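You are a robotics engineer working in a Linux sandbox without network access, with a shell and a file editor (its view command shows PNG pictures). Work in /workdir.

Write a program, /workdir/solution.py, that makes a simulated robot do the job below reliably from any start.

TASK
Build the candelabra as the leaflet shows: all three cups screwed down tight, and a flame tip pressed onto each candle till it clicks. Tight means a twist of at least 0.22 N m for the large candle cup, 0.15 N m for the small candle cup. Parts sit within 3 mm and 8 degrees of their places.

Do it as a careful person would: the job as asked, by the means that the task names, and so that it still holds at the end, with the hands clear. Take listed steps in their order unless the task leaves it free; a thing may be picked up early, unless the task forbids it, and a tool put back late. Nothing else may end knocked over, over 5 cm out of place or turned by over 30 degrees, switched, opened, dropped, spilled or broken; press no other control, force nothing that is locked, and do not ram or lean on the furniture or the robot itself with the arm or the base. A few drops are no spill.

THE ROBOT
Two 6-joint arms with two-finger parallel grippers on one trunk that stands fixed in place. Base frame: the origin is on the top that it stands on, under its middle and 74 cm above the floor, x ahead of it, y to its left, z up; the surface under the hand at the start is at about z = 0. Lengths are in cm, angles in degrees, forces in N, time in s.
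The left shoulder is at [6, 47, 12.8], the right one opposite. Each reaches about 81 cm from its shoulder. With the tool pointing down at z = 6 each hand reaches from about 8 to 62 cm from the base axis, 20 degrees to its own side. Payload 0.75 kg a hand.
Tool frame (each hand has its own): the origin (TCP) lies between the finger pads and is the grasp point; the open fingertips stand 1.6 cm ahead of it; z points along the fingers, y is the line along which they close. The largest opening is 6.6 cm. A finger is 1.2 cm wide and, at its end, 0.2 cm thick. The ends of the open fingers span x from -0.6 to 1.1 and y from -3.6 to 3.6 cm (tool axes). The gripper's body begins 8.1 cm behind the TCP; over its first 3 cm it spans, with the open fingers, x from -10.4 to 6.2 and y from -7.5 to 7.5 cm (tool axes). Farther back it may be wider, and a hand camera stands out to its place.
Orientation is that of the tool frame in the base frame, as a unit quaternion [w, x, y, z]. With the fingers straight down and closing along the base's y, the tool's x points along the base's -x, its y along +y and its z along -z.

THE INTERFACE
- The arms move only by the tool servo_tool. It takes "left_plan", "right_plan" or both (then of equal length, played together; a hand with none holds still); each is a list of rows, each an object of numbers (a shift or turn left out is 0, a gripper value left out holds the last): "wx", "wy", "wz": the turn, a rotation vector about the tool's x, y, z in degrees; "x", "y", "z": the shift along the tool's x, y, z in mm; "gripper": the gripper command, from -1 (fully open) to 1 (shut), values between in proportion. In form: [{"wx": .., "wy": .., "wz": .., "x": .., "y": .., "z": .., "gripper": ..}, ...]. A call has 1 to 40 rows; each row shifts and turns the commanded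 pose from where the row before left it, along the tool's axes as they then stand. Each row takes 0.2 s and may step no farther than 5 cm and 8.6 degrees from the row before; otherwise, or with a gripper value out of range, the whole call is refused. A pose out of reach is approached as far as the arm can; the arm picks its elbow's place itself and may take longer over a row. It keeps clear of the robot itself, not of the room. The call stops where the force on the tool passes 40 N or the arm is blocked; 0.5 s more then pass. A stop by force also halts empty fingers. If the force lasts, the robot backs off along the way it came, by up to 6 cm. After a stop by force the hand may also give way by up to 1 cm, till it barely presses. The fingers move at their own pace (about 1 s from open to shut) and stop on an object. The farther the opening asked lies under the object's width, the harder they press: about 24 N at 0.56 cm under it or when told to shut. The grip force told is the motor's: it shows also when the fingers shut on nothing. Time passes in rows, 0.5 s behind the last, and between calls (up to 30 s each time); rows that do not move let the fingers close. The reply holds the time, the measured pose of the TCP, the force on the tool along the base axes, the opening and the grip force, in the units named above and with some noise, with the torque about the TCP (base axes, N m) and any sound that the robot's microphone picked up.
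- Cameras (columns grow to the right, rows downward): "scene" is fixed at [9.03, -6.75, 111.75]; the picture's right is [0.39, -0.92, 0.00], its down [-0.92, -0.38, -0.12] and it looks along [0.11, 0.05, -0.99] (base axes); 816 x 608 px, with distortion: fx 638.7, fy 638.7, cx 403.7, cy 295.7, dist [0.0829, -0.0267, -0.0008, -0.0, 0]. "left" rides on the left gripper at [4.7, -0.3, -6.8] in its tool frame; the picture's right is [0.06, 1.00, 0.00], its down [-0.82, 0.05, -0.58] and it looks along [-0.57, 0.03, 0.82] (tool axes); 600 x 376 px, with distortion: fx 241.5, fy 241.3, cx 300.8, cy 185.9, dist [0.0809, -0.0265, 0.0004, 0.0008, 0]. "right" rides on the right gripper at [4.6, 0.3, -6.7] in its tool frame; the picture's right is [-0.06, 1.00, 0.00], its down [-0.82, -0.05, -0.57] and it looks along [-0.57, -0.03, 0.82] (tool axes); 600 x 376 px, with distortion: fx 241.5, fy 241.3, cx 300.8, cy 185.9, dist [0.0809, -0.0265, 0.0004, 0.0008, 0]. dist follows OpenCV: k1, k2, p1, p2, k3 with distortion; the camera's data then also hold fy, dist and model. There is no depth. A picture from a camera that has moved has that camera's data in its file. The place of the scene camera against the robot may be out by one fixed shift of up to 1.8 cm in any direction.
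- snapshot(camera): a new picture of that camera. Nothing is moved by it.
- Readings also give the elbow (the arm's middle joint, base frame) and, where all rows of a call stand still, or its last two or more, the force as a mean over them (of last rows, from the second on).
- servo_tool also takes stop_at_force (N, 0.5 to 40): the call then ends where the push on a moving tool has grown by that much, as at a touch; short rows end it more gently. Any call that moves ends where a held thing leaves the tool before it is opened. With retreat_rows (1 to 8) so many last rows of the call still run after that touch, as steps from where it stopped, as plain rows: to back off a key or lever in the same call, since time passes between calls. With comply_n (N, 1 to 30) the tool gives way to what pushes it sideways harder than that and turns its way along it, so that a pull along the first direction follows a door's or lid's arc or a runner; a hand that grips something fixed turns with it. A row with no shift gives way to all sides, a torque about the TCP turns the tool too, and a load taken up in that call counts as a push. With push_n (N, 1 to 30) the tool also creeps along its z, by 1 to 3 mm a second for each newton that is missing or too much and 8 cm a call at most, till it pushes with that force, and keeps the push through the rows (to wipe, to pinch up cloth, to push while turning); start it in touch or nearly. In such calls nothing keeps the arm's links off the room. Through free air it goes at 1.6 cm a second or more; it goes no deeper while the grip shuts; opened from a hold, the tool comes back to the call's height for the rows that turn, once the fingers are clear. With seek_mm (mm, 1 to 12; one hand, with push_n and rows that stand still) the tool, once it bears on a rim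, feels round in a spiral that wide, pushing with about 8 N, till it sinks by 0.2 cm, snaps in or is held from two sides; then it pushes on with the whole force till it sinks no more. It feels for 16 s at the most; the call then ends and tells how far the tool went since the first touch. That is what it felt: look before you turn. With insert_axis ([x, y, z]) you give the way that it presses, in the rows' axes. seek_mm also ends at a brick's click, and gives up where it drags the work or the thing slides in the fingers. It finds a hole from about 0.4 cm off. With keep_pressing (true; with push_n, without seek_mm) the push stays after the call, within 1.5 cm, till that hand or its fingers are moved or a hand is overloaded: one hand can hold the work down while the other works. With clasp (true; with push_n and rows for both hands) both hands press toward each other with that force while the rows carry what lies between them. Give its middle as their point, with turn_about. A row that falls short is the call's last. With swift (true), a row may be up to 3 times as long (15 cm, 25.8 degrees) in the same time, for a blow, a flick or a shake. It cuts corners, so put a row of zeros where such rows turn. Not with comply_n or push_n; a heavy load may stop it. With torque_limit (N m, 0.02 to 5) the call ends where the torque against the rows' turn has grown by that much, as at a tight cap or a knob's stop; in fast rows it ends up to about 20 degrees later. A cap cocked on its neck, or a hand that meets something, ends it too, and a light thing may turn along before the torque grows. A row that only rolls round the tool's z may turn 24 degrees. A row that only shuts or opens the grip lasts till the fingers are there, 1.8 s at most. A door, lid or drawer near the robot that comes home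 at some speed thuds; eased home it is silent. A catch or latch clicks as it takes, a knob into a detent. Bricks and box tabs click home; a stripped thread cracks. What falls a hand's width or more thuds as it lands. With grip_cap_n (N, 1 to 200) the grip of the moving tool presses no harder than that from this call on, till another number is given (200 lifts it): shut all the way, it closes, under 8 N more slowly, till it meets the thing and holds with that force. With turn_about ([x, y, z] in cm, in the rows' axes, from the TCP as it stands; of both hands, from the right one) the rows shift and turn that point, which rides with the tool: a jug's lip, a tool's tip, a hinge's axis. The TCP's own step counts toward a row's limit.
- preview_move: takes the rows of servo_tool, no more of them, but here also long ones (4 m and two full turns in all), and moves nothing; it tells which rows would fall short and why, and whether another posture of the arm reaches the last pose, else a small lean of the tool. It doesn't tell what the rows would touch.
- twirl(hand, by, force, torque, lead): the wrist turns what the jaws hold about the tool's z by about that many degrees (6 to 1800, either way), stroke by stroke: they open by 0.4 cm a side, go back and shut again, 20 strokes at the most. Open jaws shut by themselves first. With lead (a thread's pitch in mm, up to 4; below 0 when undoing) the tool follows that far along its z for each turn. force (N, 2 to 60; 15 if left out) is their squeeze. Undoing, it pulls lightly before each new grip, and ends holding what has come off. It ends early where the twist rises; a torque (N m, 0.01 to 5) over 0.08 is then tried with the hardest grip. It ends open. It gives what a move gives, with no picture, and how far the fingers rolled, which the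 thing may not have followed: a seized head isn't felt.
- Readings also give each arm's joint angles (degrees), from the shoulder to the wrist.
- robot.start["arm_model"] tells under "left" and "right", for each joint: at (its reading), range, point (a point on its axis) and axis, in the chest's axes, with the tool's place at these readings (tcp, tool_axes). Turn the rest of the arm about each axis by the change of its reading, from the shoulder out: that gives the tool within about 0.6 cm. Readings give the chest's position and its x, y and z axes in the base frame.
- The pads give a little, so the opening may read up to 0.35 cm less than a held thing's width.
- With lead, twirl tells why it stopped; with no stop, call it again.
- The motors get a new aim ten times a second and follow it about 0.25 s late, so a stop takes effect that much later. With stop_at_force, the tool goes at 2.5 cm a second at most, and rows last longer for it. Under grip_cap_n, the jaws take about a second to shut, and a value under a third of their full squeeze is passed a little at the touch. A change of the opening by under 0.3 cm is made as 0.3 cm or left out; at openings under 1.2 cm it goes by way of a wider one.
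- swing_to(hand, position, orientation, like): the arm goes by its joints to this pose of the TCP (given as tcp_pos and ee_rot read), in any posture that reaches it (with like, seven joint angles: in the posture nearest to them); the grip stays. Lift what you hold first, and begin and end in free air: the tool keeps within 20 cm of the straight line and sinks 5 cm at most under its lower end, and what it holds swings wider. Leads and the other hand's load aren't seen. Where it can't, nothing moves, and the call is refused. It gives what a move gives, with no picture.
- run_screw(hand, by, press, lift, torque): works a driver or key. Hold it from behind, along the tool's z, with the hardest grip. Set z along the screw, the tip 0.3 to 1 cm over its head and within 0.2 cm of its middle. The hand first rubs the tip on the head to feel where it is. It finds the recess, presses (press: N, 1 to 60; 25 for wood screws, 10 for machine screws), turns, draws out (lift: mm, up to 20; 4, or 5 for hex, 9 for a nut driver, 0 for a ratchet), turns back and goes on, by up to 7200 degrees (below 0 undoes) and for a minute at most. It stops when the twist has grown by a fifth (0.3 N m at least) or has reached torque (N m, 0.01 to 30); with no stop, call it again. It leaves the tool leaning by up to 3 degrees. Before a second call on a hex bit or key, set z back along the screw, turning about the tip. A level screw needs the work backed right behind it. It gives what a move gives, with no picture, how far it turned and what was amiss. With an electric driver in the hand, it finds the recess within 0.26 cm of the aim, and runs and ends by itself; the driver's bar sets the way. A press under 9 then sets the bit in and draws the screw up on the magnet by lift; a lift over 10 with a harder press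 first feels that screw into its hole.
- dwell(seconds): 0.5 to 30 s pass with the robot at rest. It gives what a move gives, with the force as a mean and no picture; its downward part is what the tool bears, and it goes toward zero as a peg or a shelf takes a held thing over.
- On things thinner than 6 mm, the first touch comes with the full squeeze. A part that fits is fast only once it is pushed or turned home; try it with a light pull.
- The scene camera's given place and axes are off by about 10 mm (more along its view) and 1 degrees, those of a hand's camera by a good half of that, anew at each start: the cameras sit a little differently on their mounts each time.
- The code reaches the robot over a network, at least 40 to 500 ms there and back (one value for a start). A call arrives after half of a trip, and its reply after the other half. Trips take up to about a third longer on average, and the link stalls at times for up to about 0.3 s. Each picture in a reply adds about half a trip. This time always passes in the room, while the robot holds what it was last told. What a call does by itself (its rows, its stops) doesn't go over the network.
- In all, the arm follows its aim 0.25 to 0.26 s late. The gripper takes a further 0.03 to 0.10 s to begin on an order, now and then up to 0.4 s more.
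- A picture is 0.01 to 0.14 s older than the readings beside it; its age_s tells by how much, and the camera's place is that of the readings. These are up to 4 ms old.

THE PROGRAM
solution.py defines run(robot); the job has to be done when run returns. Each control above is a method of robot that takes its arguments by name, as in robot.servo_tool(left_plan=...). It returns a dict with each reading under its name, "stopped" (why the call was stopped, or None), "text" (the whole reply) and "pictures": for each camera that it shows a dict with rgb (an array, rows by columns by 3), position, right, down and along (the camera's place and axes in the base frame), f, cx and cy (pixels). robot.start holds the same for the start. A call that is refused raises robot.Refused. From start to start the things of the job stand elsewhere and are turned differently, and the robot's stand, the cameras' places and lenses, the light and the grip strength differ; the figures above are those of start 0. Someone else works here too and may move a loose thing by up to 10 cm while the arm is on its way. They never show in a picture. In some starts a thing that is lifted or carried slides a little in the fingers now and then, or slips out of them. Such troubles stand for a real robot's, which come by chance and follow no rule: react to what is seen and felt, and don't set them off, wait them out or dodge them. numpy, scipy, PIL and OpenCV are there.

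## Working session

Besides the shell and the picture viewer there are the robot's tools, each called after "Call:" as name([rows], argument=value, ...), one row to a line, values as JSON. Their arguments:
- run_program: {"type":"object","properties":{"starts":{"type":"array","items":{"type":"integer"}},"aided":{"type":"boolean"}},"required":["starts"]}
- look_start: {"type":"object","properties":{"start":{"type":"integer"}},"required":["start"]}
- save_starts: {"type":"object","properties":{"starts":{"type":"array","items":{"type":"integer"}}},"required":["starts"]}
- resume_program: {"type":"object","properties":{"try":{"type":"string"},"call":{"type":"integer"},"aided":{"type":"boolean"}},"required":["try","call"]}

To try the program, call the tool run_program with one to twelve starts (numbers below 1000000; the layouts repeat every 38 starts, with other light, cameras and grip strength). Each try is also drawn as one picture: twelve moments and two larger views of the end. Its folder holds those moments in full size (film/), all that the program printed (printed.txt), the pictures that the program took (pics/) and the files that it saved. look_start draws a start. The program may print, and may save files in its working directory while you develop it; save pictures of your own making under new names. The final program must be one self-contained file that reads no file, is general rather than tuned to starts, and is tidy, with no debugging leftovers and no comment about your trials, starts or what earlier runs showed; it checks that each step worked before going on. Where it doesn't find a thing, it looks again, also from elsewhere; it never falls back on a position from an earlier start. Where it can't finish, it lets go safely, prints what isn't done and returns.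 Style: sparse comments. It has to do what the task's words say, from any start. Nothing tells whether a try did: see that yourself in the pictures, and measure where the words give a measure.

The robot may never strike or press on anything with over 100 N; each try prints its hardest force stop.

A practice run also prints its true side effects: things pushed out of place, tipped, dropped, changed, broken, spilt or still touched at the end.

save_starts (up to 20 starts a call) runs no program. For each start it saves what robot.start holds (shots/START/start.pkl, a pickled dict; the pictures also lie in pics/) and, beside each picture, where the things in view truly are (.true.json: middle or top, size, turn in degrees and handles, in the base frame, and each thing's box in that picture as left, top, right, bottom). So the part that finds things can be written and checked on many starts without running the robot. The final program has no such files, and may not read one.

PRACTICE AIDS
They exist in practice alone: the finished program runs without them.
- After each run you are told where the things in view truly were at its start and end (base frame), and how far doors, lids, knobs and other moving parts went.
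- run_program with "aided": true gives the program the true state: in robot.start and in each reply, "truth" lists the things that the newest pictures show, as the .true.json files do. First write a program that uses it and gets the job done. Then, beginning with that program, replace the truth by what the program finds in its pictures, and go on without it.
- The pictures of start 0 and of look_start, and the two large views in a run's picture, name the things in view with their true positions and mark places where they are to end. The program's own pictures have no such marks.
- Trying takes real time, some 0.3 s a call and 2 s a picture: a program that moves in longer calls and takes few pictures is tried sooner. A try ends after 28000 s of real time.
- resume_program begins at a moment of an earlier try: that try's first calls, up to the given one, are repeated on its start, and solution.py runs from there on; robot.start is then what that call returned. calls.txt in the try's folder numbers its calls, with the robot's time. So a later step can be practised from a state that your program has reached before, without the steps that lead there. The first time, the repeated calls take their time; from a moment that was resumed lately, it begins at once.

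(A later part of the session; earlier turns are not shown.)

View /workdir/v/a.png

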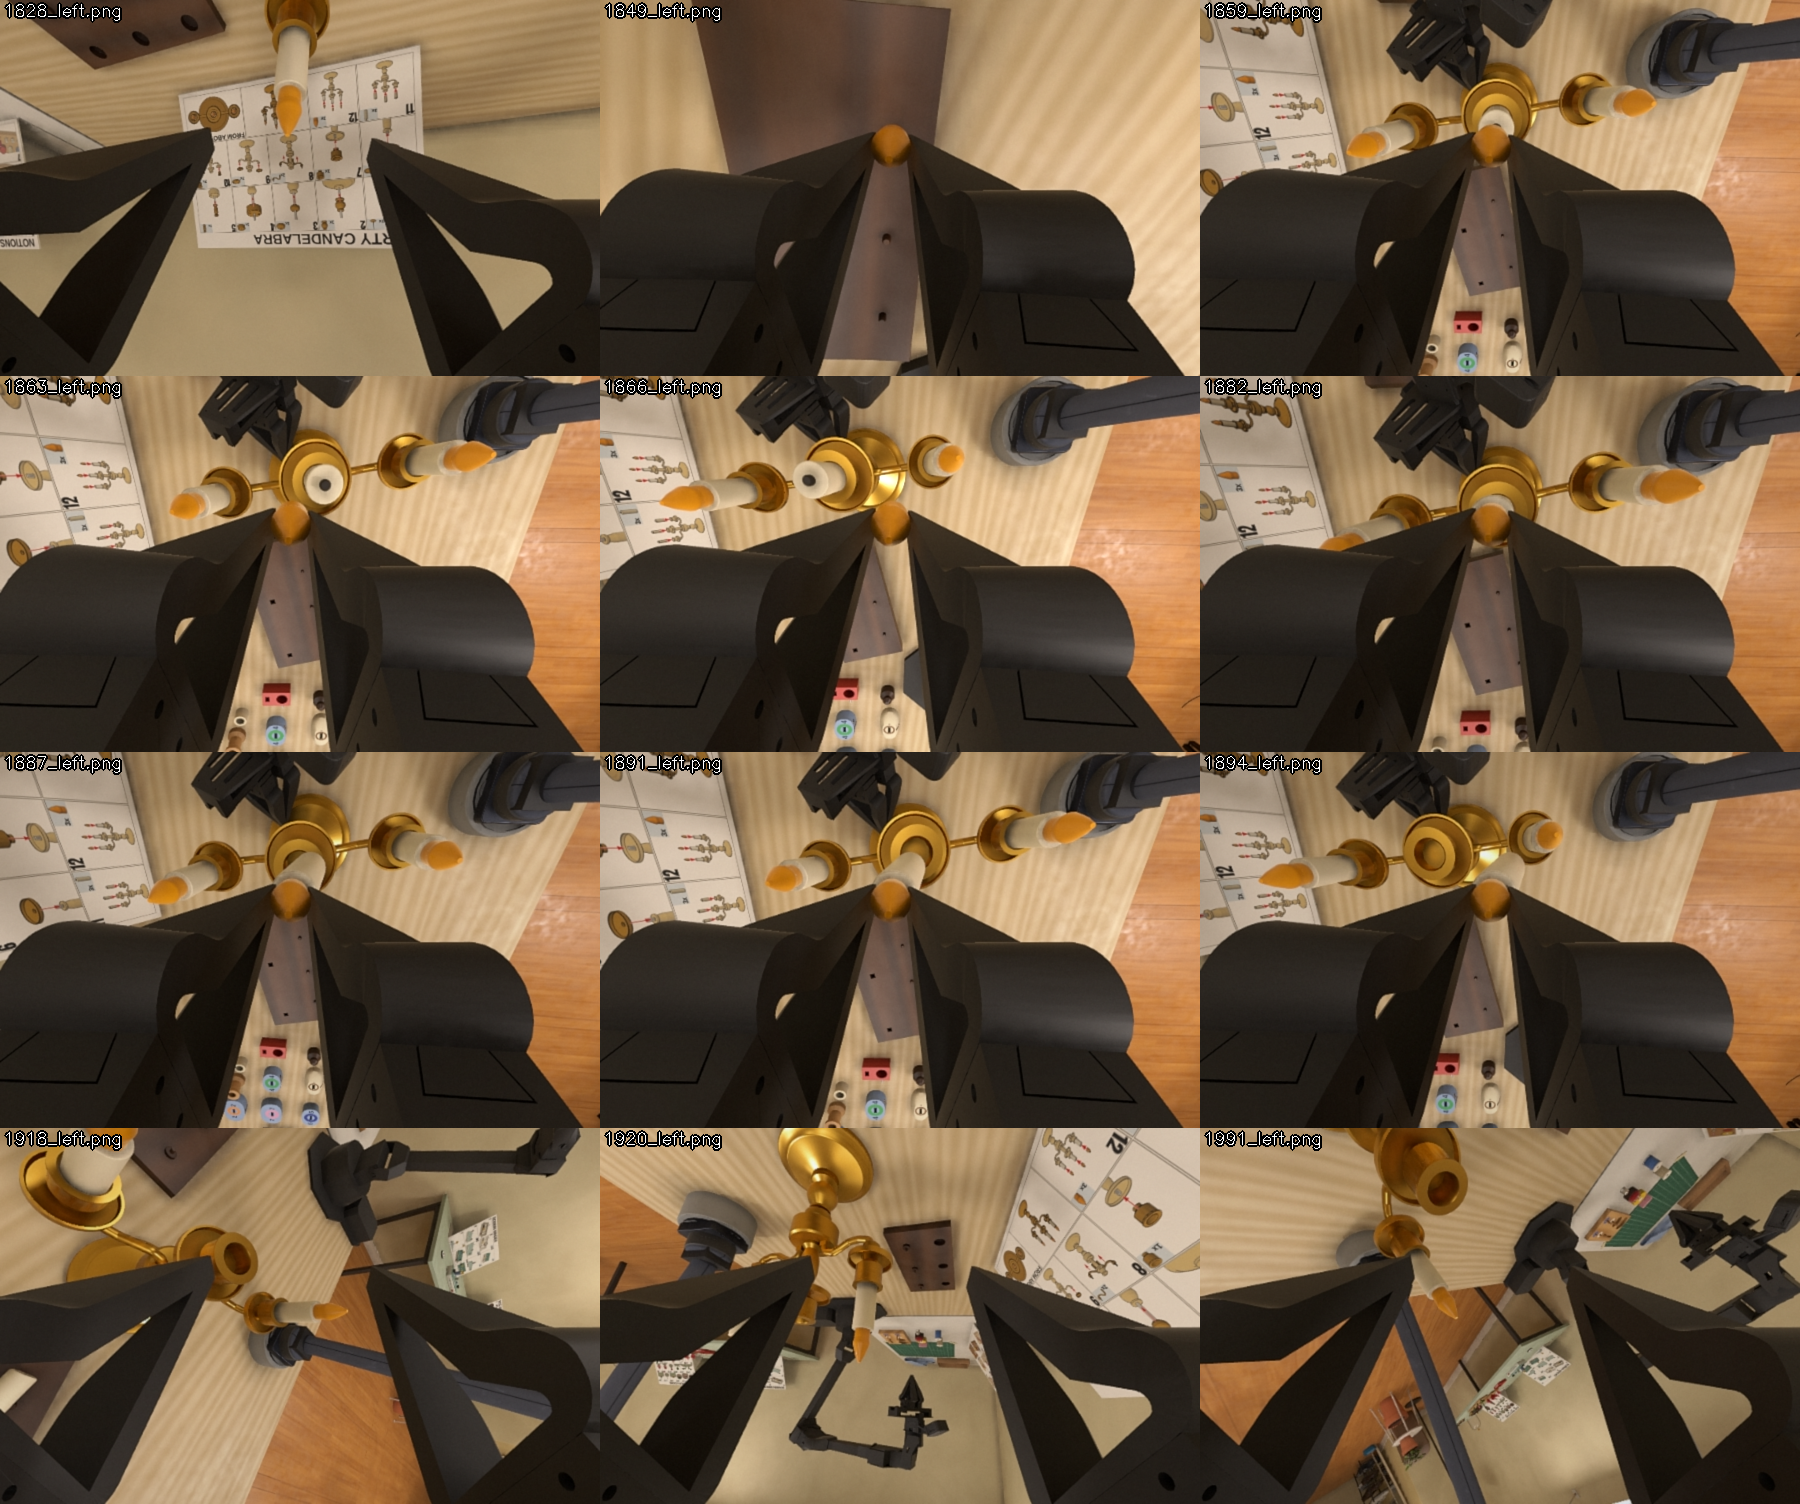

